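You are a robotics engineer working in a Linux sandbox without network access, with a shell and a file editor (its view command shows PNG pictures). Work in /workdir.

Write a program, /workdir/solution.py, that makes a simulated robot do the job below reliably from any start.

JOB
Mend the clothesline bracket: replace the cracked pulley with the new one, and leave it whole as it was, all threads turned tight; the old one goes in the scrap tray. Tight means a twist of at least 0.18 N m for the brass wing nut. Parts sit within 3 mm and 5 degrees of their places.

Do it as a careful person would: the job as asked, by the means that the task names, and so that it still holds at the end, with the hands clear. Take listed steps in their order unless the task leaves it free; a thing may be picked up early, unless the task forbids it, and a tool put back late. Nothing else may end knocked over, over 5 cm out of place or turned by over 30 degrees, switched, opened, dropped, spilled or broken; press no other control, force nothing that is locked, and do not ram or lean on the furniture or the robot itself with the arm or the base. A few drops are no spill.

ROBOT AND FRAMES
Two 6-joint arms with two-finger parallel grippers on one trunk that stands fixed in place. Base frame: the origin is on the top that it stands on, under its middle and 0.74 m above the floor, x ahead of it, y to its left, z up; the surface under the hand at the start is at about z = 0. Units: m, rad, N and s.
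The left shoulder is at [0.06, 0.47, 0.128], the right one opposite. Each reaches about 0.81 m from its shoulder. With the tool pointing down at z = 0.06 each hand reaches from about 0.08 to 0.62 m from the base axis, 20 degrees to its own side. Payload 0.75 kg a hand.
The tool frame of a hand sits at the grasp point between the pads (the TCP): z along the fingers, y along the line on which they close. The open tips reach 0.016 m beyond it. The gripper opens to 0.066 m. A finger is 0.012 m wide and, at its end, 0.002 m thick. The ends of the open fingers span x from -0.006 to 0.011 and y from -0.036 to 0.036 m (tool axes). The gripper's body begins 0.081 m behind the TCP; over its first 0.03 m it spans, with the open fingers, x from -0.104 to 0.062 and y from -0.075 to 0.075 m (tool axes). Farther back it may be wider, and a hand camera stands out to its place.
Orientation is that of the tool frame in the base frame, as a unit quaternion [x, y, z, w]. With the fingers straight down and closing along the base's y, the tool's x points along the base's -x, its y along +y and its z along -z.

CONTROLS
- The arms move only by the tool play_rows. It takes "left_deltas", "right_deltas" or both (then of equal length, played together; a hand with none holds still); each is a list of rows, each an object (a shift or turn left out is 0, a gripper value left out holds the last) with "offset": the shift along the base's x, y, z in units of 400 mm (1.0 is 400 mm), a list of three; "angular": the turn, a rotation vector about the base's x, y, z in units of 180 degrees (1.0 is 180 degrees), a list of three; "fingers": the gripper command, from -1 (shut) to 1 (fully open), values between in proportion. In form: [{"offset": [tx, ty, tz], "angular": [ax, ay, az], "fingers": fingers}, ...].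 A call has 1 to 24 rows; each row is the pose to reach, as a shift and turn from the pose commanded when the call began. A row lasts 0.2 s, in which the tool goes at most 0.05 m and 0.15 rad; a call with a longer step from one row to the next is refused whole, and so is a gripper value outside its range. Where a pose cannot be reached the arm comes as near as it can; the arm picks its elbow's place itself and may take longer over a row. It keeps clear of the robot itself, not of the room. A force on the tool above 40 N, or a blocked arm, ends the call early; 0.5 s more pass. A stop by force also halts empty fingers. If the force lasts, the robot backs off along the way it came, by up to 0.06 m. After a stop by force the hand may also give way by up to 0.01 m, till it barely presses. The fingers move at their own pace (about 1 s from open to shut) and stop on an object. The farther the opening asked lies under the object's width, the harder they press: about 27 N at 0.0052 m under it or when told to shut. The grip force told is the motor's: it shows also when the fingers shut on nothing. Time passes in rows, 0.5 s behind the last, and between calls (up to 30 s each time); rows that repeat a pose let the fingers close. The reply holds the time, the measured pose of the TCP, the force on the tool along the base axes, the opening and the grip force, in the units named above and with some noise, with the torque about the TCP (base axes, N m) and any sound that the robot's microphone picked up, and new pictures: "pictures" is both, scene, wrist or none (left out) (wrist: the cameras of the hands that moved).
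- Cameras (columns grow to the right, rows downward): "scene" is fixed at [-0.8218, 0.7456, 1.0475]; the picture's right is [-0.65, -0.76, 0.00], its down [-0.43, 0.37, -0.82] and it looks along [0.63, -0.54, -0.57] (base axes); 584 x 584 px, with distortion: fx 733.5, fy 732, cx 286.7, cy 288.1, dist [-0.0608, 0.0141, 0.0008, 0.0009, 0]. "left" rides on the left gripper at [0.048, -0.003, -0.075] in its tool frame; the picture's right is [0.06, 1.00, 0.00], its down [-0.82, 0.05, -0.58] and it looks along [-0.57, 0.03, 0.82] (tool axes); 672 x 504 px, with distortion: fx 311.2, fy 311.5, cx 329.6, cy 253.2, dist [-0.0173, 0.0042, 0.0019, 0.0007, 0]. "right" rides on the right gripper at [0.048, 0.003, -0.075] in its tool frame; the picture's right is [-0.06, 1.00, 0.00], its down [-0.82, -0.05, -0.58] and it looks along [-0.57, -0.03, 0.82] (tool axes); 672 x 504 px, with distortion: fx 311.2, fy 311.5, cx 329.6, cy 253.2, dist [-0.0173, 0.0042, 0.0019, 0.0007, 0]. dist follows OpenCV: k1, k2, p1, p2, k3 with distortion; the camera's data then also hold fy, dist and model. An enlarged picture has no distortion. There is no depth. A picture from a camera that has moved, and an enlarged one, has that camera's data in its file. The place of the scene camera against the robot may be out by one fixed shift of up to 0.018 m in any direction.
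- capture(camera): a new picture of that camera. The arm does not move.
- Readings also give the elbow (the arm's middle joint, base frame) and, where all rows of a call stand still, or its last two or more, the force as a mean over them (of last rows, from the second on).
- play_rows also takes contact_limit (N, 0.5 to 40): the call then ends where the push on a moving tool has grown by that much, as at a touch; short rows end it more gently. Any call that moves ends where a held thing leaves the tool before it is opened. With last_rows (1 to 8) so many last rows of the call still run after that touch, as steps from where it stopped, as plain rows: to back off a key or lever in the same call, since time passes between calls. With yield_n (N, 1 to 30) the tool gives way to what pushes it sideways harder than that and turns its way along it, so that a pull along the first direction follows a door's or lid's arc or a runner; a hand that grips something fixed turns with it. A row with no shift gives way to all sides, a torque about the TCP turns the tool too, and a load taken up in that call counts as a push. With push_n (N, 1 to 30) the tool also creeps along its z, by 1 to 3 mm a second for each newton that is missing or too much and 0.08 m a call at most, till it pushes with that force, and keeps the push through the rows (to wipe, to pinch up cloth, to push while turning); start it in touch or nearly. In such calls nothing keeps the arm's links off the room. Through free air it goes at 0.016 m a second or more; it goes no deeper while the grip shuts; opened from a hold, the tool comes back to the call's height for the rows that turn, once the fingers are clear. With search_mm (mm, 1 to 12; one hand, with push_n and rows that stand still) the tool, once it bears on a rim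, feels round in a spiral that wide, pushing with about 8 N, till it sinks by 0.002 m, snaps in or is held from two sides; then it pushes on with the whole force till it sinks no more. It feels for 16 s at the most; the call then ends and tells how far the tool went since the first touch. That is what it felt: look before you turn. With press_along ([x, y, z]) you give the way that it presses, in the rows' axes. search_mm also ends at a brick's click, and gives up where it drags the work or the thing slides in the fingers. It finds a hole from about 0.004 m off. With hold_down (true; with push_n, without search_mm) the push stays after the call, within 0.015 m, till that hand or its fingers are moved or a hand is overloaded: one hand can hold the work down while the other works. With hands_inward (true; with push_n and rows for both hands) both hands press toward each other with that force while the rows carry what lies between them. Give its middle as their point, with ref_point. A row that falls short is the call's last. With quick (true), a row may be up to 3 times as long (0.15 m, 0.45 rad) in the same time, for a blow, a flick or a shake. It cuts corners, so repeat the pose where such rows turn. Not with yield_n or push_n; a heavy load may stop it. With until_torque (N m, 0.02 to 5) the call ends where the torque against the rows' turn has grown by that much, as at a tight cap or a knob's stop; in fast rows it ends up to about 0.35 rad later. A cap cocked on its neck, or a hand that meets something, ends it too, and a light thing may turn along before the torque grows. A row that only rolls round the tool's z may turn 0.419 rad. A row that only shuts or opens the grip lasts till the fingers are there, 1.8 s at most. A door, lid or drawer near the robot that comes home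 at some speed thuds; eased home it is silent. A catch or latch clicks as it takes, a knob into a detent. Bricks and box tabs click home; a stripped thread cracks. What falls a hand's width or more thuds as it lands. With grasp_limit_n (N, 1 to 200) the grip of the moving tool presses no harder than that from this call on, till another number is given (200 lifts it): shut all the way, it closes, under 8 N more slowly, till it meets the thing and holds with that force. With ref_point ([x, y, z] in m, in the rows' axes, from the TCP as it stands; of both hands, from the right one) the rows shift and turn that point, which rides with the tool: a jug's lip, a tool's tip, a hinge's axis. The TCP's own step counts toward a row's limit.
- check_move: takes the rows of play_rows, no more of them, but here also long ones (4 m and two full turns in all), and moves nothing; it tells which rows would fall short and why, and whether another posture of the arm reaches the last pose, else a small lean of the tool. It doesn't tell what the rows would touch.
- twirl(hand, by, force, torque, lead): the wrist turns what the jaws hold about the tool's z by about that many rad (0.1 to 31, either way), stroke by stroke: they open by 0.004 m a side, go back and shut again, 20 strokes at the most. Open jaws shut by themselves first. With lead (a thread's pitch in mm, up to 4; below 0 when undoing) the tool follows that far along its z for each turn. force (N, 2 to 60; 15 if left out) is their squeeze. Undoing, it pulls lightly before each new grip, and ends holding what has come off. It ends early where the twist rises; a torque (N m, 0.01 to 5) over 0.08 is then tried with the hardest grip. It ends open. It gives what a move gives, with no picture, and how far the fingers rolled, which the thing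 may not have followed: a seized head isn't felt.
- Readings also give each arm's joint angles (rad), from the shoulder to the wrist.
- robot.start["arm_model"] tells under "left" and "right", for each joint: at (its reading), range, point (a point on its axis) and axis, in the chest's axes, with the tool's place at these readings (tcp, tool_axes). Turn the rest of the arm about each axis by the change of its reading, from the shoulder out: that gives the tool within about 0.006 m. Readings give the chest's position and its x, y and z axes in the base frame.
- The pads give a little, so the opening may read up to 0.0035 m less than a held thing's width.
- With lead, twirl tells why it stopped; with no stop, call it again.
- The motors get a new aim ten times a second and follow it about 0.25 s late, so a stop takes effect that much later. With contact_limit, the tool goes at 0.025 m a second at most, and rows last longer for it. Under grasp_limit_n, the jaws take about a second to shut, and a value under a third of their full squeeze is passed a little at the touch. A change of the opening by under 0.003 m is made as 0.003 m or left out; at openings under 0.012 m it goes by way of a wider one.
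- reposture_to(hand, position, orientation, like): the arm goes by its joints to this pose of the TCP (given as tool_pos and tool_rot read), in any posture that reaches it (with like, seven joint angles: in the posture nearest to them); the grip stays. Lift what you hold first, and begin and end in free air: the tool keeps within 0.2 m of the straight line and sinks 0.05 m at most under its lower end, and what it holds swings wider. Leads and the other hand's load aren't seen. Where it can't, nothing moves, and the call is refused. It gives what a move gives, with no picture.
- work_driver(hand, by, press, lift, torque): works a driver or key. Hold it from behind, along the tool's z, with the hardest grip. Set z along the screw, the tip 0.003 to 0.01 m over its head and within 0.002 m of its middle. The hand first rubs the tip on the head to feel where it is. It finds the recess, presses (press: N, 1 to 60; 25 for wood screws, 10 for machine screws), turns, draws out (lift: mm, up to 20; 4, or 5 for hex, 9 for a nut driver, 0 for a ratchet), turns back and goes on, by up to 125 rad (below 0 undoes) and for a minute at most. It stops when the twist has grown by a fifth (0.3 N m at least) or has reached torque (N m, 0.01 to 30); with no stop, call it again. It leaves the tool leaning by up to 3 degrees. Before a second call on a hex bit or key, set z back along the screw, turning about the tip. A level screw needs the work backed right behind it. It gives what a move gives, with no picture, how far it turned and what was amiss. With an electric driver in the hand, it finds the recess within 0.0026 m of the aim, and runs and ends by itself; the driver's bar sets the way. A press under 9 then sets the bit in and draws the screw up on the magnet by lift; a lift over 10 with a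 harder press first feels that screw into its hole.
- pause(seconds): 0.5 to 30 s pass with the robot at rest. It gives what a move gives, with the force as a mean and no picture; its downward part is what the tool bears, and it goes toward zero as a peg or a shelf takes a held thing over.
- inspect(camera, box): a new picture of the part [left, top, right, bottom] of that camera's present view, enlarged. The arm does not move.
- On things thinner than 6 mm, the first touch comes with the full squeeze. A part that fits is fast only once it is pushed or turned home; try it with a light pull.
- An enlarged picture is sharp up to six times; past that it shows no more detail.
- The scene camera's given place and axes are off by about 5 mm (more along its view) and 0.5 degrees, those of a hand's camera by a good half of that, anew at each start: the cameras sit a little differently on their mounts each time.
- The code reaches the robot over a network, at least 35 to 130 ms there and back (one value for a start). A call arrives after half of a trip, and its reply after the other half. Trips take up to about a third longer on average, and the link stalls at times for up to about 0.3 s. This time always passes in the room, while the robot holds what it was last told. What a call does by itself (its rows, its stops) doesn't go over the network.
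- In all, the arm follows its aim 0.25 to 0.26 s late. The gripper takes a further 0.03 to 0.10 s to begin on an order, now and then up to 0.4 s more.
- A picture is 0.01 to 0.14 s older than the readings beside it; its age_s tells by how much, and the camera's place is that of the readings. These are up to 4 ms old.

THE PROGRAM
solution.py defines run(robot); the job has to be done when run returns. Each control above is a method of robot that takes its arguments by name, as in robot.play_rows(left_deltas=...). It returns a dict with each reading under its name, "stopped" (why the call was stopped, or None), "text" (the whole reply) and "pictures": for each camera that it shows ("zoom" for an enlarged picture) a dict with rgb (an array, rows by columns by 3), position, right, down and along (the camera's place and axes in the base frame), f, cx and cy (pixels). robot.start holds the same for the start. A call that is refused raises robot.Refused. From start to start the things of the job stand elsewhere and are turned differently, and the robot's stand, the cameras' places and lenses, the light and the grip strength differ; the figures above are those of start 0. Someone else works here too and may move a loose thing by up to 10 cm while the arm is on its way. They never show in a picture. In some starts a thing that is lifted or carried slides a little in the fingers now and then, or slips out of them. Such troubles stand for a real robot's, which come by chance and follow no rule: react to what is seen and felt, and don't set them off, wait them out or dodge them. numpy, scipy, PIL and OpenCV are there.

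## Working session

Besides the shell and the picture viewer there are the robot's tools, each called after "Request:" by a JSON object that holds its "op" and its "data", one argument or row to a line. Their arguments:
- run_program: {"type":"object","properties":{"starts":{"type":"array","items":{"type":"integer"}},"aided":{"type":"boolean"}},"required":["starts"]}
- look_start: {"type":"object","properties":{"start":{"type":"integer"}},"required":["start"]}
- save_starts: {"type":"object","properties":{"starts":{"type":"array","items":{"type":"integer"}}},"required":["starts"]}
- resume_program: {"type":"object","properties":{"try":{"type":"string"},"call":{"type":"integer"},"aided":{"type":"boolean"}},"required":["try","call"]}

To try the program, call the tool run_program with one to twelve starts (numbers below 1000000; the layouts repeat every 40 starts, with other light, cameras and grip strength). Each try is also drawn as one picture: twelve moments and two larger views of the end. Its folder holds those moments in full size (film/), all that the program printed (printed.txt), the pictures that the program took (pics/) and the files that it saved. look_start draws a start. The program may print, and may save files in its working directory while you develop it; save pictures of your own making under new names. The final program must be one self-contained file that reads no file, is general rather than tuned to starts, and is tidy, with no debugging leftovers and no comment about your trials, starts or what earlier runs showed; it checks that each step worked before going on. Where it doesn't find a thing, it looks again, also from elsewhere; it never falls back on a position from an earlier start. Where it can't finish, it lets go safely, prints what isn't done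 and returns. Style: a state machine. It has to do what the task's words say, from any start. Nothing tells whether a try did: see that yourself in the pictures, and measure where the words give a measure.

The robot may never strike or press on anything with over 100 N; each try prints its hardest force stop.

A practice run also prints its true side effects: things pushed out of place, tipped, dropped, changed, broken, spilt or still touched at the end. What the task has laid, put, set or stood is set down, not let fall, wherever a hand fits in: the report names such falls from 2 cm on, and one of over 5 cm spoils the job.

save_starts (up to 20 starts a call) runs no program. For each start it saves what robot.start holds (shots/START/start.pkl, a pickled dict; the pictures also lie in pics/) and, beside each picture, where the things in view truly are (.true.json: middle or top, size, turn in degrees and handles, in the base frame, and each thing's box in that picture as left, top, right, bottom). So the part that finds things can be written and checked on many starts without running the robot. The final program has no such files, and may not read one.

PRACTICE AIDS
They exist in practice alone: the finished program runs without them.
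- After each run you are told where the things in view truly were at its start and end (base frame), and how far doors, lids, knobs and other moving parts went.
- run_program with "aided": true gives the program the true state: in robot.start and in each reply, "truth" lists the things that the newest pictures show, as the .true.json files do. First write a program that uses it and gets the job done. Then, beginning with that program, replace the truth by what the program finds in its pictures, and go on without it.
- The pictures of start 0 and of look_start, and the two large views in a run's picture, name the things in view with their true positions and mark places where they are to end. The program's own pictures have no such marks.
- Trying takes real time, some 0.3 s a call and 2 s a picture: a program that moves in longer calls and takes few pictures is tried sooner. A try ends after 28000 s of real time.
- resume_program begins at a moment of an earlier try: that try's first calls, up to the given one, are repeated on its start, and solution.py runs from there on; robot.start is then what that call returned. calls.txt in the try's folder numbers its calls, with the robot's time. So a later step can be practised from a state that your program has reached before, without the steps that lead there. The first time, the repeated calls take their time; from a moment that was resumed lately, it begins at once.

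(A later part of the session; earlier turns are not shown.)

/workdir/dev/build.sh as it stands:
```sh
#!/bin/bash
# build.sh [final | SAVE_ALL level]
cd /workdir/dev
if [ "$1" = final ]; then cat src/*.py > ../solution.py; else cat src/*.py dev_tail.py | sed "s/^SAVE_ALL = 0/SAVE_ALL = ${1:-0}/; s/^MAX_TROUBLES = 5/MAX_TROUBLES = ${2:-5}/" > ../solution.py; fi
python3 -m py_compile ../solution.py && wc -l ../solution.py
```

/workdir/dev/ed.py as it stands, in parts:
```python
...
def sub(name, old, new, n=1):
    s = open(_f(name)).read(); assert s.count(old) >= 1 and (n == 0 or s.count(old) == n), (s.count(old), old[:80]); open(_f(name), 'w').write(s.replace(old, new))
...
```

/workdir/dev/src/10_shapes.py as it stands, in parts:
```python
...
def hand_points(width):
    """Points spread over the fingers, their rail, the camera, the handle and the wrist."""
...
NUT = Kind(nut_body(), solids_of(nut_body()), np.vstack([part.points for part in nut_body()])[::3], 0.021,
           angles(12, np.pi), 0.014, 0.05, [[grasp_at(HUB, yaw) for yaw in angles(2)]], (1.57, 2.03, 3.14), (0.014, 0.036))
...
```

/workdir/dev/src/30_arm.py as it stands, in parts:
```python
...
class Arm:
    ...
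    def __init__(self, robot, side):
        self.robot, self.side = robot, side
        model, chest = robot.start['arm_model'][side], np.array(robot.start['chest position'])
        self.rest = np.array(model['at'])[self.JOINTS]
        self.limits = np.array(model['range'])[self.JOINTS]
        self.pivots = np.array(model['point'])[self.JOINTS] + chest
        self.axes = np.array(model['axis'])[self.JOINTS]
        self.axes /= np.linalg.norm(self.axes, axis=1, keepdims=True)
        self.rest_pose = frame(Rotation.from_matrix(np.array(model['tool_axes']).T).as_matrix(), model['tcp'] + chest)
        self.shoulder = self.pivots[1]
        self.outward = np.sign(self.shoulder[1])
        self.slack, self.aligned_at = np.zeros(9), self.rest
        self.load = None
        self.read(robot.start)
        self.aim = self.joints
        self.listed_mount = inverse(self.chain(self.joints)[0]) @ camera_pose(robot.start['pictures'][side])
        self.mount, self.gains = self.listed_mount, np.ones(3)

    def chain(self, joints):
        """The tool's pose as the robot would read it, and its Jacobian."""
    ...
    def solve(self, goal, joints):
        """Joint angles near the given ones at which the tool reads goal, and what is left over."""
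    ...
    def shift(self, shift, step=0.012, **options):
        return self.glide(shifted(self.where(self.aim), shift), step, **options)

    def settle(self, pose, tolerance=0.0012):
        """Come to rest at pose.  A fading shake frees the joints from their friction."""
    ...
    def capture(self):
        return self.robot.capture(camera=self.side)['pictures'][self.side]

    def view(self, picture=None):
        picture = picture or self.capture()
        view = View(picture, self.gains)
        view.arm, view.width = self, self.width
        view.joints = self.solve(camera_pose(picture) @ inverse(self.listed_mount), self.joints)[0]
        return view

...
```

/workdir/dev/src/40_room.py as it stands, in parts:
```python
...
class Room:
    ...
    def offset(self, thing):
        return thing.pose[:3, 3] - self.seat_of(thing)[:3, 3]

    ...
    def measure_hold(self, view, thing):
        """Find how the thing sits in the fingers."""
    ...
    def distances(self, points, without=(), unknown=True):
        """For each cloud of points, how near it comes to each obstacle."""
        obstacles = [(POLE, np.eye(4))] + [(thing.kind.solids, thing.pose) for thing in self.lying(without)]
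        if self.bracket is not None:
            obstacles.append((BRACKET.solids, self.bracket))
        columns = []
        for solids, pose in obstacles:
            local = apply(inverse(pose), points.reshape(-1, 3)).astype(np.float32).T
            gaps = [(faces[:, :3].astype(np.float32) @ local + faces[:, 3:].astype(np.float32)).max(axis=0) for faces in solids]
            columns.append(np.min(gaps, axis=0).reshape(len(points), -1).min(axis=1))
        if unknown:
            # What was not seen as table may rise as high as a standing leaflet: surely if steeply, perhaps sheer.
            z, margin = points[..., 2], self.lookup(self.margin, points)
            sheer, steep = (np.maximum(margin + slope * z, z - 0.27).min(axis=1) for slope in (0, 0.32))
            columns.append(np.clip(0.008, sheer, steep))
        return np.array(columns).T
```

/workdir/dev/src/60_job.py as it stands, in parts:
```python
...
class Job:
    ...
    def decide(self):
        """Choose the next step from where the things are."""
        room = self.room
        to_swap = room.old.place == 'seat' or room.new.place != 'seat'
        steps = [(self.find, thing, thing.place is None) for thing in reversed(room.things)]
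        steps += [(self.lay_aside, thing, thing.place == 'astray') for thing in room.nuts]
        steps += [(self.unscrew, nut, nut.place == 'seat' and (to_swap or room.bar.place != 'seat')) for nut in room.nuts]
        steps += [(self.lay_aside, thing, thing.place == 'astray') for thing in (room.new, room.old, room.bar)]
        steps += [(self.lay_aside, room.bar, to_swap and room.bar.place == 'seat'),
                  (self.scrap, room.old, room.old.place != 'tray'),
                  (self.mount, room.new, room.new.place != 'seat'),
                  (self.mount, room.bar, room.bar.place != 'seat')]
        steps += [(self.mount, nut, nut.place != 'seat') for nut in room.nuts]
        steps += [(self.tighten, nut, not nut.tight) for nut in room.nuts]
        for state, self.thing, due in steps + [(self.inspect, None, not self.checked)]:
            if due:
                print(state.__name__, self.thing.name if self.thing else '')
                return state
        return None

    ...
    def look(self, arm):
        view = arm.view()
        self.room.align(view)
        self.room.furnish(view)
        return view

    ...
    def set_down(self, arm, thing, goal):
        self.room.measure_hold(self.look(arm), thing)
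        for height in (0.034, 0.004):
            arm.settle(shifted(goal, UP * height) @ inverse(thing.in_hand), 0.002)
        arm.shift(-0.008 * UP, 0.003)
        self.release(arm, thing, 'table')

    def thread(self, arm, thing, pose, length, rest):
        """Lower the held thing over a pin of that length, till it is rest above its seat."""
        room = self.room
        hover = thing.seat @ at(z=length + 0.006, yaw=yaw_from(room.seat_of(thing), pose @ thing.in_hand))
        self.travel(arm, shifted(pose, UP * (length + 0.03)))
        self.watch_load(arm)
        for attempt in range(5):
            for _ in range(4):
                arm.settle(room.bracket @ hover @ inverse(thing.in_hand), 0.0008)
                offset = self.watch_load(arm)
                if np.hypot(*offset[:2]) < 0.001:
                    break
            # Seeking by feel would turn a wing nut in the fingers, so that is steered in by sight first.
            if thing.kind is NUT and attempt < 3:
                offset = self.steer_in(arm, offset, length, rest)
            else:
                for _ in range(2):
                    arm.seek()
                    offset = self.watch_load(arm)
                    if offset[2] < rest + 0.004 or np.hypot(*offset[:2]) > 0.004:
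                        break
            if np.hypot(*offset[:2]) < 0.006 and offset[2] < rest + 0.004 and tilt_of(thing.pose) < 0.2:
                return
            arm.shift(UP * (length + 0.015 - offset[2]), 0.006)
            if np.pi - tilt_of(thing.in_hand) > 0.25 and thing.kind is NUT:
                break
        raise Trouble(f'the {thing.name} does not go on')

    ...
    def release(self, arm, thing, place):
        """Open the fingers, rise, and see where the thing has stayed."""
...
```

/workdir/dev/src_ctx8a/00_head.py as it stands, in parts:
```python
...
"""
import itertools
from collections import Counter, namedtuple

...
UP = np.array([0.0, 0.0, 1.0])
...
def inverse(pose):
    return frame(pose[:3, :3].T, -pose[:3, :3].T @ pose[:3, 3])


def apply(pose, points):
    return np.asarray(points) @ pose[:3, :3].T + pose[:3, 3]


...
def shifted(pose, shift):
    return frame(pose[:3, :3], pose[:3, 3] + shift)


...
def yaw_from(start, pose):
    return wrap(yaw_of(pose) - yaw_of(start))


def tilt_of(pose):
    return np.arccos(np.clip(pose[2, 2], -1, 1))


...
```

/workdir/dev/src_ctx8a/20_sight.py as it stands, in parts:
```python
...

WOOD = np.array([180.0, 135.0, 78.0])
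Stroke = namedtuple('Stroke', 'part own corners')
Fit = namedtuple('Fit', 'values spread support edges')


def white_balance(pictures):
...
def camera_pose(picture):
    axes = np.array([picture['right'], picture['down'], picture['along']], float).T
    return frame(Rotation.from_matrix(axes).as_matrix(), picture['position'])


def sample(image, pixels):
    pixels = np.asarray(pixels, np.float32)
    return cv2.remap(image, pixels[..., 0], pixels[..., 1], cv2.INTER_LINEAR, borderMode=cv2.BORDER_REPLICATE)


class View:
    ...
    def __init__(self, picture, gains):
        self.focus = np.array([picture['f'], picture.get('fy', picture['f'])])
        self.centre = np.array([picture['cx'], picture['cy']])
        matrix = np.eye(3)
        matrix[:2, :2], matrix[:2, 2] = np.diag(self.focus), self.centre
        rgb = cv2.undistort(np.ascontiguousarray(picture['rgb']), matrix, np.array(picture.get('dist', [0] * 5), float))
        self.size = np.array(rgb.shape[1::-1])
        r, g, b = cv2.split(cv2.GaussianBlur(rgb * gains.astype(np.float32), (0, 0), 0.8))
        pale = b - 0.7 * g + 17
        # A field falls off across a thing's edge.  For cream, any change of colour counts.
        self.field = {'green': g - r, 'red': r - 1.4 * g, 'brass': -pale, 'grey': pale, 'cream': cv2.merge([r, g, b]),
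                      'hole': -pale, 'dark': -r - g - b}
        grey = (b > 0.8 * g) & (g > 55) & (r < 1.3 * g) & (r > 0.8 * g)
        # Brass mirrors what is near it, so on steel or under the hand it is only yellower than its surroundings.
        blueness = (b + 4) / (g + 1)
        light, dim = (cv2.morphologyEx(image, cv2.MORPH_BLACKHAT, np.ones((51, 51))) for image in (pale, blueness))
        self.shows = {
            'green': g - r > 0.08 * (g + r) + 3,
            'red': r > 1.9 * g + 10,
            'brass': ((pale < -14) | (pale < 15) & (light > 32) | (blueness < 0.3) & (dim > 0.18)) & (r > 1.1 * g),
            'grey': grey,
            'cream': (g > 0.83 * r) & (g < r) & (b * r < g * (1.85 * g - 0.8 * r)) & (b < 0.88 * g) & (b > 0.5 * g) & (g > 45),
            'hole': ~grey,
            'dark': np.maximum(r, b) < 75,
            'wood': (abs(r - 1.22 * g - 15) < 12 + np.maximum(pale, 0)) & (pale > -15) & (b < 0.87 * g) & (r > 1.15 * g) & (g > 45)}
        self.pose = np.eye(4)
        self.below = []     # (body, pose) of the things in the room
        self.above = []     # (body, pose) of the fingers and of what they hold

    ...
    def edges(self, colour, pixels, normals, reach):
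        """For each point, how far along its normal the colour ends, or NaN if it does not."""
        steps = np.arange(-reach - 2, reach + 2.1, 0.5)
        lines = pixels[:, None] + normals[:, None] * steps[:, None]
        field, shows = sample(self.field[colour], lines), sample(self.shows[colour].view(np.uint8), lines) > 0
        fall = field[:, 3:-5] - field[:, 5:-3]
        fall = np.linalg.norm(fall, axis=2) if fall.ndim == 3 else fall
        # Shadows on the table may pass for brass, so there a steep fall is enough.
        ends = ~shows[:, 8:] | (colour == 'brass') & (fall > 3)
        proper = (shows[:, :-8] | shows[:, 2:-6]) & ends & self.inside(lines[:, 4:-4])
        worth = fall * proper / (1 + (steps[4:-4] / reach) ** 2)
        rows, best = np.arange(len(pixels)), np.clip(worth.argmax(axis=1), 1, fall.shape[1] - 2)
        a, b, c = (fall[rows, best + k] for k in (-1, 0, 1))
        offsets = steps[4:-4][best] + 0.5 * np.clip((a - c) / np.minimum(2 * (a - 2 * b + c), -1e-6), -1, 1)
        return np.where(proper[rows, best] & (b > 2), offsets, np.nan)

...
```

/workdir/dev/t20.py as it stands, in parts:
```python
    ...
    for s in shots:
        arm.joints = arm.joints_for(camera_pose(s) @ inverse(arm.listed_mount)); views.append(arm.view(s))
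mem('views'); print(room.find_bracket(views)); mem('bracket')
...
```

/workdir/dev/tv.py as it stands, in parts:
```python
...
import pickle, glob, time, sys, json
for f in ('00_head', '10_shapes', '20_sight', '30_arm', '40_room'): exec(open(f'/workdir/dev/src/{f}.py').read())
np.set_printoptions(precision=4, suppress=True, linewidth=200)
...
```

```bash
cd /workdir/dev; cp -r src src_ctx9a; cat ed.py; cat > e18.py <<'E'
from ed import *
# one colour image per view instead of one field per colour
sub('20_sight', """WOOD = np.array([180.0, 135.0, 78.0])
""", """WOOD = np.array([180.0, 135.0, 78.0])
# The mix of red, green and blue that falls off across the edge of each colour.  For cream, any change counts.
MIXES = {'green': (-1, 1, 0), 'red': (1, -1.4, 0), 'brass': (0, 0.7, -1), 'grey': (0, -0.7, 1), 'hole': (0, 0.7, -1),
         'dark': (-1, -1, -1)}
""")
sub('20_sight', """        r, g, b = cv2.split(cv2.GaussianBlur(rgb * gains.astype(np.float32), (0, 0), 0.8))
        pale = b - 0.7 * g + 17
        # A field falls off across a thing's edge.  For cream, any change of colour counts.
        self.field = {'green': g - r, 'red': r - 1.4 * g, 'brass': -pale, 'grey': pale, 'cream': cv2.merge([r, g, b]),
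                      'hole': -pale, 'dark': -r - g - b}
""", """        self.rgb = cv2.GaussianBlur(rgb * gains.astype(np.float32), (0, 0), 0.8)
        r, g, b = cv2.split(self.rgb)
        pale = b - 0.7 * g + 17
""")
sub('20_sight', """        field, shows = sample(self.field[colour], lines), sample(self.shows[colour].view(np.uint8), lines) > 0
        fall = field[:, 3:-5] - field[:, 5:-3]
        fall = np.linalg.norm(fall, axis=2) if fall.ndim == 3 else fall
""", """        rgb, shows = sample(self.rgb, lines), sample(self.shows[colour].view(np.uint8), lines) > 0
        change = rgb[:, 3:-5] - rgb[:, 5:-3]
        fall = change @ MIXES[colour] if colour in MIXES else np.linalg.norm(change, axis=2)
""")
sub('40_room', """        \"\"\"For each cloud of points, how near it comes to each obstacle.\"\"\"
""", """        \"\"\"For each cloud of points, how near it comes to each obstacle.\"\"\"
        if points.size > 60000 and len(points) > 1:
            return np.vstack([self.distances(half, without, unknown) for half in np.array_split(points, 2)])
""")
# views take their pose from the readings
sub('30_arm', """        self.listed_mount = inverse(self.chain(self.joints)[0]) @ camera_pose(robot.start['pictures'][side])
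        self.mount, self.gains = self.listed_mount, np.ones(3)
""", """        self.listed_mount = inverse(self.chain(self.joints)[0]) @ camera_pose(robot.start['pictures'][side])
        self.mount, self.gains = self.listed_mount, np.ones(3)
""")
sub('30_arm', """        return self.robot.capture(camera=self.side)['pictures'][self.side]
""", """        \"\"\"A picture with the arm's own readings, which the camera's listed place may miss by millimetres.\"\"\"
        return dict(self.robot.capture(camera=self.side)['pictures'][self.side], joints=self.joints)
""")
sub('30_arm', """        view.arm, view.width = self, self.width
        view.joints = self.solve(camera_pose(picture) @ inverse(self.listed_mount), self.joints)[0]
""", """        view.arm, view.width, view.joints = self, self.width, picture['joints']
""")
# setting down
sub('60_job', """        self.room.measure_hold(self.look(arm), thing)
        for height in (0.034, 0.004):
            arm.settle(shifted(goal, UP * height) @ inverse(thing.in_hand), 0.002)
        arm.shift(-0.008 * UP, 0.003)
        self.release(arm, thing, 'table')
""", """        \"\"\"Lower the held thing till it, or the fingertips if they stand out below it, meets the table.\"\"\"
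        self.room.measure_hold(self.look(arm), thing)
        pose = goal @ inverse(thing.in_hand)
        standing_out = max(0.002 - apply(pose, hand_points(arm.width))[:, 2].min(), 0)
        arm.settle(shifted(pose, UP * 0.034), 0.002)
        with contextlib.suppress(Trouble):      # it may land early
            arm.settle(shifted(pose, UP * (0.004 + 1.5 * standing_out)), 0.002)
            arm.shift(-0.008 * UP, 0.003)
        self.release(arm, thing, 'table')
""")
sub('00_head', "import itertools\n", "import contextlib\nimport itertools\n")
sub('60_job', """        room = self.room
        hover = thing.seat""", """        room, sunk = self.room, min(rest + 0.007, length - 0.004)
        hover = thing.seat""")
sub('60_job', """                if np.hypot(*offset[:2]) < 0.001:
                    break
""", """                skew = 0.09 * abs(yaw_from(room.bracket @ hover, thing.pose)) * (thing is room.bar)
                if np.hypot(*offset[:2]) + skew < 0.001:
                    break
""")
sub('60_job', "if offset[2] < rest + 0.004 or np.hypot(*offset[:2]) > 0.004:", "if offset[2] < sunk or np.hypot(*offset[:2]) > 0.004:")
sub('60_job', "if np.hypot(*offset[:2]) < 0.006 and offset[2] < rest + 0.004 and", "if np.hypot(*offset[:2]) < 0.006 and offset[2] < sunk and")
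sub('60_job', "if np.pi - tilt_of(thing.in_hand) > 0.25 and thing.kind is NUT:", "if np.pi - tilt_of(thing.in_hand) > 0.25 and thing is not room.new:")
E
python3 e18.py; sed -i "s/arm.joints = arm.joints_for(camera_pose(s) @ inverse(arm.listed_mount)); views/s['joints'] = arm.joints_for(camera_pose(s) @ inverse(arm.listed_mount)); views/" t20.py; python3 t20.py 035_start249; grep -n "field" src/*.py dev_tail.py tv.py
```

```text
# tiny edit helper: sub(file, old, new), between(file, start, end, new)
def _f(name):
    import glob; return glob.glob(f'/workdir/dev/src/*{name}*.py')[0] if '.' not in name else '/workdir/dev/' + name
def sub(name, old, new, n=1):
    s = open(_f(name)).read(); assert s.count(old) >= 1 and (n == 0 or s.count(old) == n), (s.count(old), old[:80]); open(_f(name), 'w').write(s.replace(old, new))
def between(name, start, end, new):
    s = open(_f(name)).read(); assert s.count(start) == 1, (s.count(start), start); a = s.index(start); b = s.index(end, a + 1) if end else len(s); open(_f(name), 'w').write(s[:a] + new + s[b:])
start peak MB 88 cpu 1.1
True
True
views peak MB 235 cpu 2.9
True
bracket peak MB 236 cpu 12.9
True
True
search peak MB 237 cpu 16.4
map peak MB 250 cpu 16.9
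unscrew wing nut
spots peak MB 250 cpu 18.1
transfer peak MB 250 cpu 19.7
strokes peak MB 250 cpu 20.3
```

```bash
cd /workdir/dev; python3 scan.py 035 | cut -c1-400; ./build.sh 1 8
```

```text
035_start240 slide@459 keeper [-0.8, 0.1, -0.5] t-8; slide@461 keeper [0.6, -0.1, -0.3] t6; FAIL@527 follow wing
035_start241 bump@212 unscrew wing n [1.1, 1.4, 3.6]; bump@391 scrap cracked  [-3.7, 0.5, -2.6]; slide@474 new pu [0.6, 0.1, -0.4] t-6; bump@491 mount keeper b [-1.6, 0.0, -3.9]; bump@888 tighten wing n [-0.4, -1.1, -4.0]
035_start242 slide@476 new pu [-1.9, -0.1, -2.6] t-3
035_start243 FAIL@384 hold cracked
035_start244 
035_start245 slide@184 wing n [0.0, -0.2, 2.7] t-0; bump@407 scrap cracked  [-1.5, 1.0, -4.2]; bump@816 tighten wing n [2.0, 1.1, 3.3]
035_start246 FAIL@465 follow keeper; bump@811 tighten wing n [0.5, 2.0, 3.6]
035_start247 
035_start248 slide@474 keeper [0.9, 0.0, -0.4] t-7; slide@476 keeper [-0.2, 0.0, -0.3] t7
035_start249 
035_start250 FAIL@421 hold new
035_start251 bump@362 scrap cracked  [2.0, -2.0, 5.2]; slide@482 keeper [0.6, 0.0, -0.4] t-7; slide@502 keeper [0.7, 0.0, -0.5] t-9; slide@523 keeper [0.2, 0.0, -0.4] t-9; slide@544 keeper [-0.4, 0.0, 0.1] t6; slide@546 keeper [0.1, 0.0, -0.4] t-6; slide@553 keeper [-0.4, 0.0, -0.1] t6; slide@555 keeper [-0.1, 0.0, -0.2] t-6
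1767 ../solution.py
```

Request:
{"op": "run_program", "data": {
  "starts": [251,252,253,254,255,256,257,258,259,260,261,262]
}}

```text
start 251: the program ran to its end; ended at 1848 s after 875 calls; force stops 0; side effects: none; picture: runs/040_start251/film.png
truly, at the start (base frame, m): pulley middle [0.195, -0.015, 0.068], turned -90.0 degrees; pulley middle [0.153, -0.347, 0.009], turned -72.0 degrees; pulley middle [0.195, -0.195, 0.068], turned -90.0 degrees; keeper bar middle [0.195, -0.105, 0.083], turned -90.0 degrees; brass wing nut middle [0.195, -0.015, 0.099], turned -90.0 degrees; brass wing nut middle [0.195, -0.195, 0.099], turned -90.0 degrees; cracked pulley middle [0.195, -0.105, 0.068], turned -90.0 degrees; scrap tray top [0.23, 0.195, 0.004], turned -86.0 degrees; leaflet middle [0.44, -0.229, 0.133], turned -81.0 degrees; scrap tray middle [0.23, 0.195, 0.014], turned -86.0 degrees
truly, at the end (base frame, m): pulley middle [0.195, -0.015, 0.068], turned -90.0 degrees; pulley middle [0.195, -0.104, 0.068], turned 160.0 degrees; pulley middle [0.195, -0.195, 0.068], turned -90.0 degrees; keeper bar middle [0.195, -0.105, 0.083], turned -90.0 degrees; brass wing nut middle [0.195, -0.015, 0.099], turned 48.0 degrees; brass wing nut middle [0.195, -0.195, 0.099], turned 48.0 degrees; cracked pulley middle [0.231, 0.198, 0.013], turned -172.0 degrees; scrap tray top [0.229, 0.199, 0.004], turned -86.0 degrees; leaflet middle [0.44, -0.229, 0.133], turned -81.0 degrees; scrap tray middle [0.229, 0.199, 0.014], turned -86.0 degrees
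875 Done: the bracket is mended.
calls 875 time 1847.1

start 252: the program ran to its end; ended at 2007 s after 943 calls; force stops 0; side effects: none; picture: runs/040_start252/film.png
truly, at the start (base frame, m): pulley middle [0.295, -0.015, 0.068], turned -90.0 degrees; pulley middle [0.263, -0.407, 0.009], turned -49.0 degrees; pulley middle [0.295, -0.195, 0.068], turned -90.0 degrees; keeper bar middle [0.295, -0.105, 0.083], turned -90.0 degrees; brass wing nut middle [0.295, -0.015, 0.099], turned -90.0 degrees; brass wing nut middle [0.295, -0.195, 0.099], turned -90.0 degrees; cracked pulley middle [0.295, -0.105, 0.068], turned -90.0 degrees; scrap tray top [0.33, 0.195, 0.004], turned -86.0 degrees; scrap tray middle [0.33, 0.195, 0.014], turned -86.0 degrees; leaflet middle [0.593, -0.068, 0.133], turned -82.0 degrees
truly, at the end (base frame, m): pulley middle [0.295, -0.015, 0.068], turned -90.0 degrees; pulley middle [0.295, -0.105, 0.068], turned -137.0 degrees; pulley middle [0.295, -0.195, 0.068], turned -90.0 degrees; keeper bar middle [0.295, -0.105, 0.083], turned -90.0 degrees; brass wing nut middle [0.295, -0.015, 0.099], turned 55.0 degrees; brass wing nut middle [0.295, -0.195, 0.099], turned 51.0 degrees; cracked pulley middle [0.329, 0.202, 0.013], turned 7.0 degrees; scrap tray top [0.331, 0.2, 0.004], turned -86.0 degrees; scrap tray middle [0.331, 0.2, 0.014], turned -86.0 degrees
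943 Done: the bracket is mended.
calls 943 time 2007.0

start 253: the program ran to its end; ended at 2456 s after 1584 calls; force stops 0; side effects: none; picture: runs/040_start253/film.png
truly, at the start (base frame, m): pulley middle [0.155, 0.015, 0.068], turned 90.0 degrees; pulley middle [0.01, 0.338, 0.009], turned 63.0 degrees; pulley middle [0.155, 0.195, 0.068], turned 90.0 degrees; keeper bar middle [0.155, 0.105, 0.083], turned 90.0 degrees; brass wing nut middle [0.155, 0.015, 0.099], turned 90.0 degrees; brass wing nut middle [0.155, 0.195, 0.099], turned 90.0 degrees; cracked pulley middle [0.155, 0.105, 0.068], turned 90.0 degrees; scrap tray top [0.173, 0.037, 0.004], turned -14.0 degrees; scrap tray middle [0.173, 0.037, 0.014], turned -14.0 degrees
truly, at the end (base frame, m): pulley middle [0.155, 0.015, 0.068], turned 90.0 degrees; pulley middle [0.01, 0.338, 0.009], turned 63.0 degrees; pulley middle [0.155, 0.195, 0.068], turned 90.0 degrees; keeper bar middle [0.352, 0.305, 0.005], turned 90.0 degrees; brass wing nut middle [0.334, 0.115, 0.011], turned -90.0 degrees; brass wing nut middle [0.274, 0.176, 0.011], turned -90.0 degrees; cracked pulley middle [0.221, 0.034, 0.013], turned -167.0 degrees; scrap tray top [0.198, 0.047, 0.004], turned -14.0 degrees; leaflet middle [-0.219, 0.027, 0.133], turned 78.0 degrees; scrap tray middle [0.198, 0.047, 0.014], turned -14.0 degrees
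434 scrap: the cracked pulley is not where it was
595 find: the cracked pulley is not in sight
767 find: the cracked pulley is not in sight
936 find: the cracked pulley is not in sight
1098 find: the cracked pulley is not in sight
1261 find: the cracked pulley is not in sight
1426 find: the cracked pulley is not in sight
1584 find: the cracked pulley is not in sight
calls 1584 time 2455.5

start 254: the program ran to its end; ended at 1782 s after 879 calls; force stops 0; side effects: none; picture: runs/040_start254/film.png
truly, at the start (base frame, m): pulley middle [0.195, -0.015, 0.068], turned -90.0 degrees; pulley middle [0.293, -0.192, 0.009], turned -73.0 degrees; pulley middle [0.195, -0.195, 0.068], turned -90.0 degrees; keeper bar middle [0.195, -0.105, 0.083], turned -90.0 degrees; brass wing nut middle [0.195, -0.015, 0.099], turned -90.0 degrees; brass wing nut middle [0.195, -0.195, 0.099], turned -90.0 degrees; cracked pulley middle [0.195, -0.105, 0.068], turned -90.0 degrees; scrap tray top [0.23, 0.195, 0.004], turned -86.0 degrees; leaflet middle [0.492, -0.128, 0.133], turned -75.0 degrees; scrap tray middle [0.23, 0.195, 0.014], turned -86.0 degrees
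truly, at the end (base frame, m): pulley middle [0.195, -0.015, 0.068], turned -90.0 degrees; pulley middle [0.195, -0.105, 0.068], turned -12.0 degrees; pulley middle [0.195, -0.195, 0.068], turned -90.0 degrees; keeper bar middle [0.196, -0.106, 0.083], turned -90.0 degrees; brass wing nut middle [0.195, -0.015, 0.099], turned -143.0 degrees; brass wing nut middle [0.195, -0.195, 0.099], turned 49.0 degrees; cracked pulley middle [0.224, 0.203, 0.013], turned -175.0 degrees; scrap tray top [0.23, 0.198, 0.004], turned -86.0 degrees; scrap tray middle [0.23, 0.198, 0.014], turned -86.0 degrees; leaflet middle [0.492, -0.128, 0.133], turned -75.0 degrees
879 Done: the bracket is mended.
calls 879 time 1781.8

start 255: the program ran to its end; ended at 1981 s after 940 calls; force stops 0; side effects: none; picture: runs/040_start255/film.png
truly, at the start (base frame, m): pulley middle [0.205, 0.015, 0.068], turned 90.0 degrees; pulley middle [0.16, 0.034, 0.009], turned -82.0 degrees; pulley middle [0.205, 0.195, 0.068], turned 90.0 degrees; keeper bar middle [0.205, 0.105, 0.083], turned 90.0 degrees; brass wing nut middle [0.205, 0.015, 0.099], turned 90.0 degrees; brass wing nut middle [0.205, 0.195, 0.099], turned 90.0 degrees; cracked pulley middle [0.205, 0.105, 0.068], turned 90.0 degrees; scrap tray top [0.17, -0.195, 0.004], turned 94.0 degrees; scrap tray middle [0.17, -0.195, 0.014], turned 94.0 degrees
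truly, at the end (base frame, m): pulley middle [0.206, 0.015, 0.068], turned 89.0 degrees; pulley middle [0.205, 0.104, 0.068], turned 95.0 degrees; pulley middle [0.205, 0.194, 0.068], turned 91.0 degrees; keeper bar middle [0.205, 0.105, 0.083], turned 90.0 degrees; brass wing nut middle [0.205, 0.015, 0.099], turned 53.0 degrees; brass wing nut middle [0.205, 0.195, 0.099], turned -125.0 degrees; cracked pulley middle [0.167, -0.197, 0.013], turned -173.0 degrees; scrap tray top [0.17, -0.195, 0.004], turned 94.0 degrees; scrap tray middle [0.17, -0.195, 0.014], turned 94.0 degrees
458 mount: the new pulley does not show in the fingers
940 Done: the bracket is mended.
calls 940 time 1980.5

start 256: the program ran to its end; ended at 1746 s after 853 calls; force stops 0; side effects: none; picture: runs/040_start256/film.png
truly, at the start (base frame, m): pulley middle [0.195, -0.015, 0.068], turned -90.0 degrees; pulley middle [0.247, -0.375, 0.009], turned 115.0 degrees; pulley middle [0.195, -0.195, 0.068], turned -90.0 degrees; keeper bar middle [0.195, -0.105, 0.083], turned -90.0 degrees; brass wing nut middle [0.195, -0.015, 0.099], turned -90.0 degrees; brass wing nut middle [0.195, -0.195, 0.099], turned -90.0 degrees; cracked pulley middle [0.195, -0.105, 0.068], turned -90.0 degrees; scrap tray top [0.23, 0.195, 0.004], turned -86.0 degrees; leaflet middle [0.435, -0.107, 0.133], turned -87.0 degrees; scrap tray middle [0.23, 0.195, 0.014], turned -86.0 degrees
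truly, at the end (base frame, m): pulley middle [0.195, -0.015, 0.068], turned -90.0 degrees; pulley middle [0.195, -0.105, 0.068], turned -159.0 degrees; pulley middle [0.195, -0.195, 0.068], turned -90.0 degrees; keeper bar middle [0.195, -0.105, 0.083], turned -90.0 degrees; brass wing nut middle [0.195, -0.015, 0.099], turned -126.0 degrees; brass wing nut middle [0.195, -0.195, 0.099], turned 49.0 degrees; cracked pulley middle [0.229, 0.199, 0.013], turned -176.0 degrees; scrap tray top [0.23, 0.196, 0.004], turned -86.0 degrees; scrap tray middle [0.23, 0.196, 0.014], turned -86.0 degrees; leaflet middle [0.435, -0.107, 0.133], turned -87.0 degrees
853 Done: the bracket is mended.
calls 853 time 1745.9

start 257: the program ran to its end; ended at 1964 s after 934 calls; force stops 0; side effects: none; picture: runs/040_start257/film.png
truly, at the start (base frame, m): pulley middle [0.195, -0.015, 0.068], turned -90.0 degrees; pulley middle [0.299, -0.315, 0.009], turned 139.0 degrees; pulley middle [0.195, -0.195, 0.068], turned -90.0 degrees; keeper bar middle [0.195, -0.105, 0.083], turned -90.0 degrees; brass wing nut middle [0.195, -0.015, 0.099], turned -90.0 degrees; brass wing nut middle [0.195, -0.195, 0.099], turned -90.0 degrees; cracked pulley middle [0.195, -0.105, 0.068], turned -90.0 degrees; scrap tray top [0.23, 0.195, 0.004], turned -86.0 degrees; leaflet middle [0.521, -0.034, 0.133], turned -110.0 degrees; scrap tray middle [0.23, 0.195, 0.014], turned -86.0 degrees
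truly, at the end (base frame, m): pulley middle [0.195, -0.015, 0.068], turned -90.0 degrees; pulley middle [0.195, -0.105, 0.068], turned 72.0 degrees; pulley middle [0.195, -0.195, 0.068], turned -90.0 degrees; keeper bar middle [0.195, -0.106, 0.083], turned -90.0 degrees; brass wing nut middle [0.195, -0.015, 0.099], turned -126.0 degrees; brass wing nut middle [0.195, -0.195, 0.099], turned 49.0 degrees; cracked pulley middle [0.227, 0.205, 0.013], turned -172.0 degrees; scrap tray top [0.23, 0.2, 0.004], turned -86.0 degrees; scrap tray middle [0.23, 0.2, 0.014], turned -86.0 degrees
934 Done: the bracket is mended.
calls 934 time 1963.3

start 258: the program ran to its end; ended at 1708 s after 856 calls; force stops 0; side effects: none; picture: runs/040_start258/film.png
truly, at the start (base frame, m): pulley middle [0.195, -0.015, 0.068], turned -90.0 degrees; pulley middle [0.018, -0.267, 0.009], turned -110.0 degrees; pulley middle [0.195, -0.195, 0.068], turned -90.0 degrees; keeper bar middle [0.195, -0.105, 0.083], turned -90.0 degrees; brass wing nut middle [0.195, -0.015, 0.099], turned -90.0 degrees; brass wing nut middle [0.195, -0.195, 0.099], turned -90.0 degrees; cracked pulley middle [0.195, -0.105, 0.068], turned -90.0 degrees; scrap tray top [0.23, 0.195, 0.004], turned -86.0 degrees; leaflet middle [0.435, -0.16, 0.133], turned -75.0 degrees; scrap tray middle [0.23, 0.195, 0.014], turned -86.0 degrees
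truly, at the end (base frame, m): pulley middle [0.195, -0.015, 0.068], turned -90.0 degrees; pulley middle [0.195, -0.105, 0.068], turned -116.0 degrees; pulley middle [0.195, -0.195, 0.068], turned -90.0 degrees; keeper bar middle [0.195, -0.106, 0.083], turned -90.0 degrees; brass wing nut middle [0.195, -0.015, 0.099], turned 54.0 degrees; brass wing nut middle [0.195, -0.195, 0.099], turned 50.0 degrees; cracked pulley middle [0.231, 0.196, 0.013], turned -177.0 degrees; scrap tray top [0.23, 0.195, 0.004], turned -86.0 degrees; scrap tray middle [0.23, 0.195, 0.014], turned -86.0 degrees; leaflet middle [0.435, -0.16, 0.133], turned -75.0 degrees
856 Done: the bracket is mended.
calls 856 time 1708.0

start 259: the program ran to its end; ended at 1767 s after 854 calls; force stops 0; side effects: none; picture: runs/040_start259/film.png
truly, at the start (base frame, m): pulley middle [0.195, -0.015, 0.068], turned -90.0 degrees; pulley middle [0.234, -0.436, 0.009], turned -57.0 degrees; pulley middle [0.195, -0.195, 0.068], turned -90.0 degrees; keeper bar middle [0.195, -0.105, 0.083], turned -90.0 degrees; brass wing nut middle [0.195, -0.015, 0.099], turned -90.0 degrees; brass wing nut middle [0.195, -0.195, 0.099], turned -90.0 degrees; cracked pulley middle [0.195, -0.105, 0.068], turned -90.0 degrees; scrap tray top [0.23, 0.195, 0.004], turned -86.0 degrees; leaflet middle [0.55, -0.033, 0.133], turned -81.0 degrees; scrap tray middle [0.23, 0.195, 0.014], turned -86.0 degrees
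truly, at the end (base frame, m): pulley middle [0.195, -0.015, 0.068], turned -90.0 degrees; pulley middle [0.195, -0.105, 0.068], turned -154.0 degrees; pulley middle [0.195, -0.194, 0.068], turned -90.0 degrees; keeper bar middle [0.195, -0.106, 0.083], turned -90.0 degrees; brass wing nut middle [0.195, -0.015, 0.099], turned -128.0 degrees; brass wing nut middle [0.195, -0.195, 0.099], turned 48.0 degrees; cracked pulley middle [0.229, 0.196, 0.013], turned -173.0 degrees; scrap tray top [0.23, 0.195, 0.004], turned -86.0 degrees; scrap tray middle [0.23, 0.195, 0.014], turned -86.0 degrees
854 Done: the bracket is mended.
calls 854 time 1766.8

start 260: the program ran to its end; ended at 1684 s after 838 calls; force stops 0; side effects: none; picture: runs/040_start260/film.png
truly, at the start (base frame, m): pulley middle [0.295, -0.015, 0.068], turned -90.0 degrees; pulley middle [0.189, -0.351, 0.009], turned 42.0 degrees; pulley middle [0.295, -0.195, 0.068], turned -90.0 degrees; keeper bar middle [0.295, -0.105, 0.083], turned -90.0 degrees; brass wing nut middle [0.295, -0.015, 0.099], turned -90.0 degrees; brass wing nut middle [0.295, -0.195, 0.099], turned -90.0 degrees; cracked pulley middle [0.295, -0.105, 0.068], turned -90.0 degrees; scrap tray top [0.33, 0.195, 0.004], turned -86.0 degrees; scrap tray middle [0.33, 0.195, 0.014], turned -86.0 degrees; leaflet middle [0.584, -0.013, 0.133], turned -79.0 degrees
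truly, at the end (base frame, m): pulley middle [0.295, -0.015, 0.068], turned -90.0 degrees; pulley middle [0.295, -0.104, 0.068], turned -88.0 degrees; pulley middle [0.295, -0.195, 0.068], turned -90.0 degrees; keeper bar middle [0.295, -0.105, 0.083], turned -90.0 degrees; brass wing nut middle [0.295, -0.015, 0.099], turned 55.0 degrees; brass wing nut middle [0.295, -0.195, 0.099], turned 36.0 degrees; cracked pulley middle [0.33, 0.201, 0.013], turned 5.0 degrees; scrap tray top [0.33, 0.2, 0.004], turned -86.0 degrees; scrap tray middle [0.33, 0.2, 0.014], turned -86.0 degrees
838 Done: the bracket is mended.
calls 838 time 1684.0

start 261: the program ran to its end; ended at 1886 s after 891 calls; force stops 0; side effects: none; picture: runs/040_start261/film.png
truly, at the start (base frame, m): pulley middle [0.195, -0.015, 0.068], turned -90.0 degrees; pulley middle [0.237, -0.096, 0.009], turned 169.0 degrees; pulley middle [0.195, -0.195, 0.068], turned -90.0 degrees; keeper bar middle [0.195, -0.105, 0.083], turned -90.0 degrees; brass wing nut middle [0.195, -0.015, 0.099], turned -90.0 degrees; brass wing nut middle [0.195, -0.195, 0.099], turned -90.0 degrees; cracked pulley middle [0.195, -0.105, 0.068], turned -90.0 degrees; scrap tray top [0.23, 0.195, 0.004], turned -86.0 degrees; leaflet middle [0.532, -0.12, 0.133], turned -81.0 degrees; scrap tray middle [0.23, 0.195, 0.014], turned -86.0 degrees
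truly, at the end (base frame, m): pulley middle [0.195, -0.015, 0.068], turned -90.0 degrees; pulley middle [0.195, -0.105, 0.068], turned 111.0 degrees; pulley middle [0.195, -0.194, 0.068], turned -90.0 degrees; keeper bar middle [0.196, -0.106, 0.083], turned -90.0 degrees; brass wing nut middle [0.195, -0.015, 0.099], turned -125.0 degrees; brass wing nut middle [0.195, -0.195, 0.099], turned 47.0 degrees; cracked pulley middle [0.231, 0.198, 0.013], turned -172.0 degrees; scrap tray top [0.23, 0.196, 0.004], turned -86.0 degrees; scrap tray middle [0.23, 0.196, 0.014], turned -86.0 degrees; leaflet middle [0.532, -0.12, 0.133], turned -81.0 degrees
891 Done: the bracket is mended.
calls 891 time 1885.9

start 262: the program ran to its end; ended at 1810 s after 897 calls; force stops 0; side effects: none; picture: runs/040_start262/film.png
truly, at the start (base frame, m): pulley middle [0.155, -0.035, 0.068], turned 90.0 degrees; pulley middle [0.236, 0.277, 0.009], turned 1.0 degrees; pulley middle [0.155, 0.145, 0.068], turned 90.0 degrees; keeper bar middle [0.155, 0.055, 0.083], turned 90.0 degrees; brass wing nut middle [0.155, -0.035, 0.099], turned 90.0 degrees; brass wing nut middle [0.155, 0.145, 0.099], turned 90.0 degrees; cracked pulley middle [0.155, 0.055, 0.068], turned 90.0 degrees; scrap tray middle [0.134, 0.027, 0.014], turned 16.0 degrees
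truly, at the end (base frame, m): pulley middle [0.155, -0.035, 0.068], turned 90.0 degrees; pulley middle [0.155, 0.054, 0.068], turned 67.0 degrees; pulley middle [0.155, 0.145, 0.068], turned 90.0 degrees; keeper bar middle [0.155, 0.056, 0.083], turned 90.0 degrees; brass wing nut middle [0.155, -0.035, 0.099], turned 41.0 degrees; brass wing nut middle [0.155, 0.145, 0.099], turned -143.0 degrees; cracked pulley middle [0.103, 0.032, 0.013], turned 157.0 degrees; scrap tray top [0.109, 0.034, 0.004], turned 17.0 degrees
897 Done: the bracket is mended.
calls 897 time 1810.4
```

```bash
cd /workdir/runs/040_start253; awk -v a=385 -v b=450 '$1>=a && $1<=b' dbg.txt | cut -c1-200 | grep -v 'align' | head -70; ls v04[0-4]*jpg; cd ../040_start255;  awk -v a=440 -v b=470 '$1>=a && $1<=b' dbg.txt | cut -c1-200 | grep -v 'align' | head -30
```

```text
 385  790.1    check: right hand would fall short: row 8, 9, 10, 11, 12 (row 8: the arm would meet the other arm; short by 0.124 m and 0.559 rad; another posture of the arm reaches the last pose)
 386  790.1    check: right hand would fall short: row 7, 8, 9, 10, 11, 12 (row 7: the arm would meet the other arm; short by 0.061 m and 0.122 rad; no clear posture reaches the last pose from here; i
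 387  790.1    check: right hand would fall short: row 8, 9, 10, 11, 12 (row 8: the arm would meet the other arm; short by 0.12 m and 0.157 rad; another posture of the arm reaches the last pose)
 388  790.1    check: right hand would fall short: row 7, 8, 9, 10, 11, 12 (row 7: the arm would meet the other arm; short by 0.044 m and 0.087 rad; no clear posture reaches the last pose from here; i
 389  790.1    check: right hand would fall short: row 7, 8, 9, 10, 11, 12 (row 7: the arm would meet the other arm; short by 0.052 m and 0.14 rad; another posture of the arm reaches the last pose)
 390  790.1    check: right hand would fall short: row 7 (row 7: the arm would meet the other arm; short by 0.071 m and 0.367 rad; another posture of the arm reaches the last pose)
 391  790.1    check: right hand would fall short: row 7, 8, 9, 10, 11, 12 (row 7: the arm would meet the other arm; short by 0.064 m and 0.14 rad; another posture of the arm reaches the last pose)
 392  790.1    check: right hand would fall short: row 7, 8, 9, 10, 11, 12 (row 7: the arm would meet the other arm; short by 0.074 m and 0.157 rad; no clear posture reaches the last pose from here; i
 393  790.1  plan put left 5.19 [215.2, 28.4, 37.2] y8 t0.0 [0. 0. 1.] 0.5s
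 394  790.1  plan put left 6.18 [212.2, 28.0, 36.2] y8 t-15.0 [0. 0. 1.] 0.4s
 395  790.1  plan put left 5.83 [218.3, 28.8, 37.3] y8 t-15.0 [0. 0. 1.] 0.4s
 396  790.1  plan put left 7.49 [225.2, 26.6, 34.4] y165 t-30.0 [0. 0. 1.] 0.3s
 397  790.1    check: right hand would fall short: row 7, 8, 9, 10, 11, 12 (row 7: the arm would meet the other arm; short by 0.021 m and 0.087 rad; another posture of the arm reaches the last pose)
 398  790.1    check: right hand would fall short: row 7, 8, 9, 10, 11, 12 (row 7: the arm would meet the other arm; short by 0.017 m and 0.017 rad; no clear posture reaches the last pose from here; i
 398  790.1  plan put right 6.90 [222.6, 27.3, 36.2] y165 t-15.0 [0. 0. 1.] 0.3s
 399  790.1    check: right hand would fall short: row 7, 8, 9, 10, 11, 12 (row 7: the arm would meet the other arm; short by 0.005 m and 0.017 rad; no clear posture reaches the last pose from here; i
 399  790.1  plan put right 6.41 [218.3, 28.5, 37.3] y-15 t-15.0 [0. 0. 1.] 0.3s
 400  790.1  plan put left 7.33 [221.3, 27.7, 36.7] y-15 t-30.0 [0. 0. 1.] 0.4s
 401  790.1    check: right hand would fall short: row 8, 9, 10, 11, 12 (row 8: the arm would meet the other arm; short by 0.105 m and 0.332 rad; no clear posture reaches the last pose from here; it d
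 401  790.1  plan put right 7.52 [221.3, 27.7, 36.7] y-15 t-30.0 [0. 0. 1.] 0.3s
 402  790.1    check: right hand would fall short: row 7, 8, 9, 10, 11, 12 (row 7: the arm would meet the other arm; short by 0.014 m and 0.017 rad; no clear posture reaches the last pose from here; i
 402  790.1  plan put right 7.40 [225.2, 26.6, 34.4] y165 t-30.0 [0. 0. 1.] 0.3s
 402  790.1  plan transfer left 0.26 [155.5, 104.0, 78.0] y-90 t0.0 [0. 0. 1.] 4.3s
 403  790.1   route left [[262, 52, 120], [155, 104, 153], [155, 104, 153]] 0.6s
 406  802.2   follow cracked pulley True ['0.93/97', '0.88/92'] [154.9, 98.7, 61.1] y-93 t0.4 d [-0.9, -2.5, 2.1] tool [-0.4, 4.4, 94.7] 
 408  810.7    settle 2 [154.9, 101.1, 106.1] y-93 t-0.4 [0.2, 0.6, -0.6] F [0.0, -0.8, 0.3]
 409  810.7   follow cracked pulley True ['0.86/113', '0.85/113'] [154.5, 98.7, 59.5] y-94 t0.5 d [-0.8, 0.0, -1.6] tool [2.9, 0.5, 44.3] 
 412  822.2    settle 3 [154.7, 100.8, 78.5] y-94 t-0.5 [0.5, -0.2, -0.9] F [0.6, -1.1, -1.7]
 413  822.2   follow cracked pulley True ['0.84/111', '0.84/111'] [154.5, 99.2, 58.6] y-95 t0.4 d [-0.1, 0.5, -0.9] tool [2.5, 0.8, 18.1] 
 415  827.4    play left 9 {'contact_limit': 22} [154.7, 109.6, 120.4] F [-0.3, -0.7, -3.2] Tz -0.01 w 0.0549 
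 415  827.4    shift [0.0, 0.0, 50.0] -> [-0.5, 1.3, 44.8] F [-0.3, -0.7, -3.2] w 0.0549 True
 416  827.4   hold cracked pulley True ['0.78/125'] [2.2, 0.0, 18.3] y1 t-0.1 w 0.0549 at [154.5, 100.4, 103.4] y-95 t1.2 
 417  827.4  plan put left 5.19 [215.3, 28.4, 36.5] y9 t-0.1 [0. 0. 1.] 0.4s
 418  827.4   route left [[155, 101, 150], [215, 28, 150], [215, 28, 131]] 1.4s
 423  841.2   follow scrap tray True ['0.80/90', '0.80/90', '0.77/92'] [196.8, 38.0, 14.5] y165 t0.2 d [-0.4, 4.0, 0.3] tool [-18.2, -13.3, 122.4] 
 424  841.2   hold cracked pulley True ['0.91/150'] [2.3, 0.0, 18.3] y1 t-1.1 w 0.0549 at [216.6, 25.3, 118.5] y8 t1.2 
 427  854.1    settle 3 [214.8, 28.3, 70.4] y9 t-1.1 [-0.6, -0.0, -2.2] F [2.1, -5.4, -0.8]
 429  861.5    settle 2 [214.8, 28.3, 40.4] y9 t-1.1 [1.1, 0.4, 1.1] F [0.3, 1.2, 0.1]
 430  862.7    shift [-0.0, -0.0, -8.0] -> [0.4, -2.3, -1.9] F [1.4, -0.2, 1.4] w 0.0549 True
 431  864.8    play left 7 {'contact_limit': 1} [217.9, 33.2, 34.8] F [-0.2, 0.1, 2.8] Tz -0.01 w 0.0549 
 431  864.8    shift [-0.0, -0.0, -6.0] -> [0.1, -0.0, -6.3] F [-0.2, 0.1, 2.8] w 0.0549 True
 433  867.7    rise in tool axes [0.2, -3.2, -40.3] F [0.1, 0.3, -4.1]
 434  867.7   follow cracked pulley False ['0.10/11', '0.00/0', '0.00/0'] [219.2, 26.4, 15.1] y8 t0.9 d [0.0, 0.0, 0.0] tool [-1.5, 6.6, 60.6] 
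 434  867.7   search cracked pulley False table 0.22/9 [219.2, 26.4, 15.1] y8 t0.9 
 434  867.7 ## scrap: the cracked pulley is not where it was
 436  873.4    rise in tool axes [0.2, -0.4, -48.1] F [0.4, 0.3, -3.6]
 436  873.4 ## find cracked pulley
 438  873.4   route left [[220, 31, 135], [219, 26, 200], [219, 26, 200]] 0.7s
 441  881.4   search cracked pulley False None 0.00/0 [219.2, 26.4, 15.1] y8 t0.9 
 441  881.4   follow cracked pulley False ['0.00/0', '0.00/0', '0.00/0'] [219.2, 26.4, 15.1] y8 t0.9 d [0.0, 0.0, 0.0] tool [-7.3, -2.5, 183.4] 
 443  881.4   route left [[221, 26, 199], [180, 0, 200], [180, 0, 200]] 0.4s
 445  885.1   search cracked pulley False None 0.14/12 [219.2, 26.4, 15.1] y8 t0.9 
 445  885.1   follow cracked pulley False ['0.00/0', '0.00/0', '0.00/0'] [219.2, 26.4, 15.1] y8 t0.9 d [0.0, 0.0, 0.0] tool [-40.0, 21.1, 189.2] 
 447  885.1   route left [[178, 0, 203], [235, 55, 184], [235, 55, 184]] 0.6s
 449  891.8   search cracked pulley False None 0.00/0 [219.2, 26.4, 15.1] y8 t0.9 
 449  891.8   follow cracked pulley False ['0.00/0', '0.00/0', '0.00/0'] [219.2, 26.4, 15.1] y8 t0.9 d [0.0, 0.0, 0.0] tool [51.1, -32.2, 151.1] 
v0406_follow.jpg
v0409_follow.jpg
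v0413_follow.jpg
v0416_hold.jpg
v0423_follow.jpg
v0424_hold.jpg
v0434_follow_FAIL.jpg
v0434_search_FAIL.jpg
v0441_follow_FAIL.jpg
v0441_search_FAIL.jpg
v0445_follow_FAIL.jpg
v0445_search_FAIL.jpg
v0449_follow_FAIL.jpg
v0449_search_FAIL.jpg
 440  895.1   hold new pulley True ['0.21/19', '0.04/5', '0.73/60'] [-5.7, 0.3, 24.4] y153 t-49.7 w 0.0535 at [205.9, 104.5, 105.1] y-61 t35.7 
 440  895.1    offset [8.2, 3.2, 46.1]
 443  908.1    settle 3 [194.9, 123.4, 103.4] y92 t-49.7 [-0.2, 1.3, -2.0] F [1.3, 0.2, 1.9]
 444  908.1   hold new pulley True ['0.68/70'] [-3.8, 0.2, 24.3] y153 t-51.0 w 0.0535 at [196.4, 101.0, 87.3] y-67 t2.2 
 444  908.1    offset [-1.4, -0.5, 28.3]
 447  919.4    settle 3 [195.3, 122.7, 104.3] y94 t-51.0 [0.5, -0.5, -0.0] F [1.8, -1.8, 0.9]
 448  919.4   hold new pulley True ['0.68/65'] [-3.9, -0.3, 24.8] y153 t-50.8 w 0.0535 at [196.9, 100.5, 92.4] y-67 t0.6 
 448  919.4    offset [-0.7, -0.9, 33.4]
 451  930.4    settle 3 [195.6, 123.1, 104.6] y94 t-50.8 [0.9, 0.4, 0.9] F [0.5, 0.1, 1.4]
 452  930.4   hold new pulley True ['0.69/65'] [-3.4, -0.1, 24.0] y153 t-51.1 w 0.0535 at [198.3, 102.6, 93.2] y-67 t0.3 
 452  930.4    offset [0.5, 1.1, 34.2]
 455  941.4    settle 3 [195.7, 122.2, 104.4] y94 t-51.1 [2.3, 0.4, 0.4] F [1.3, -1.6, -0.1]
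 456  941.4   hold new pulley True ['0.67/64'] [-3.6, 0.0, 24.2] y153 t-51.1 w 0.0535 at [200.6, 101.6, 91.8] y-66 t0.1 
 456  941.4    offset [2.7, 0.0, 32.8]
 457  954.6    play left 2 {'push_n': 8, 'search_mm': 5} [198.6, 120.2, 67.4] F [-1.3, 2.4, 1.6] Tz -0.1 w 0.0535 ['the left tool went since the first touch: [-0.0057, -0.0035, -0.0269]', 'stopped in 
 458  954.6   hold new pulley False ['0.39/20', '0.40/20', '0.42/21', '0.05/4', '0.28/13'] [-3.6, 0.0, 24.2] y153 t-51.1 w 0.0535 at [199.0, 94.7, 58.0] y-64 t2.5 
 458  954.6 ## mount: the new pulley does not show in the fingers
 459  957.6    play left 3 {'contact_limit': 22} [200.7, 120.6, 93.0] F [2.3, -1.7, -1.1] Tz -0.04 w 0.0535 
 459  957.6    rise in tool axes [-16.7, 1.3, -16.8] F [2.3, -1.7, -1.1]
 460  957.6  plan put left 0.88 [308.8, 353.1, 12.4] y48 t-51.1 [0. 0. 1.] 0.3s
 461  957.6   route left [[196, 115, 180], [309, 353, 180], [309, 353, 62]] 1.2s
 465  964.9   hold new pulley True ['0.67/80'] [-3.4, 0.1, 25.0] y155 t-47.7 w 0.0535 at [295.4, 332.8, 55.3] y-112 t4.6 
 468  976.2    settle 3 [308.6, 353.0, 48.3] y50 t-47.7 [-0.3, -0.9, -0.2] F [-0.1, -0.4, -0.6]
 469  979.9    settle 1 [308.6, 353.0, 25.0] y50 t-47.7 [0.3, 0.2, 1.1] F [2.0, -0.6, -1.0]
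 470  981.1    shift [-0.0, -0.0, -8.0] -> [0.6, -0.1, -5.4] F [-0.8, -0.4, 1.8] w 0.0535 True
```

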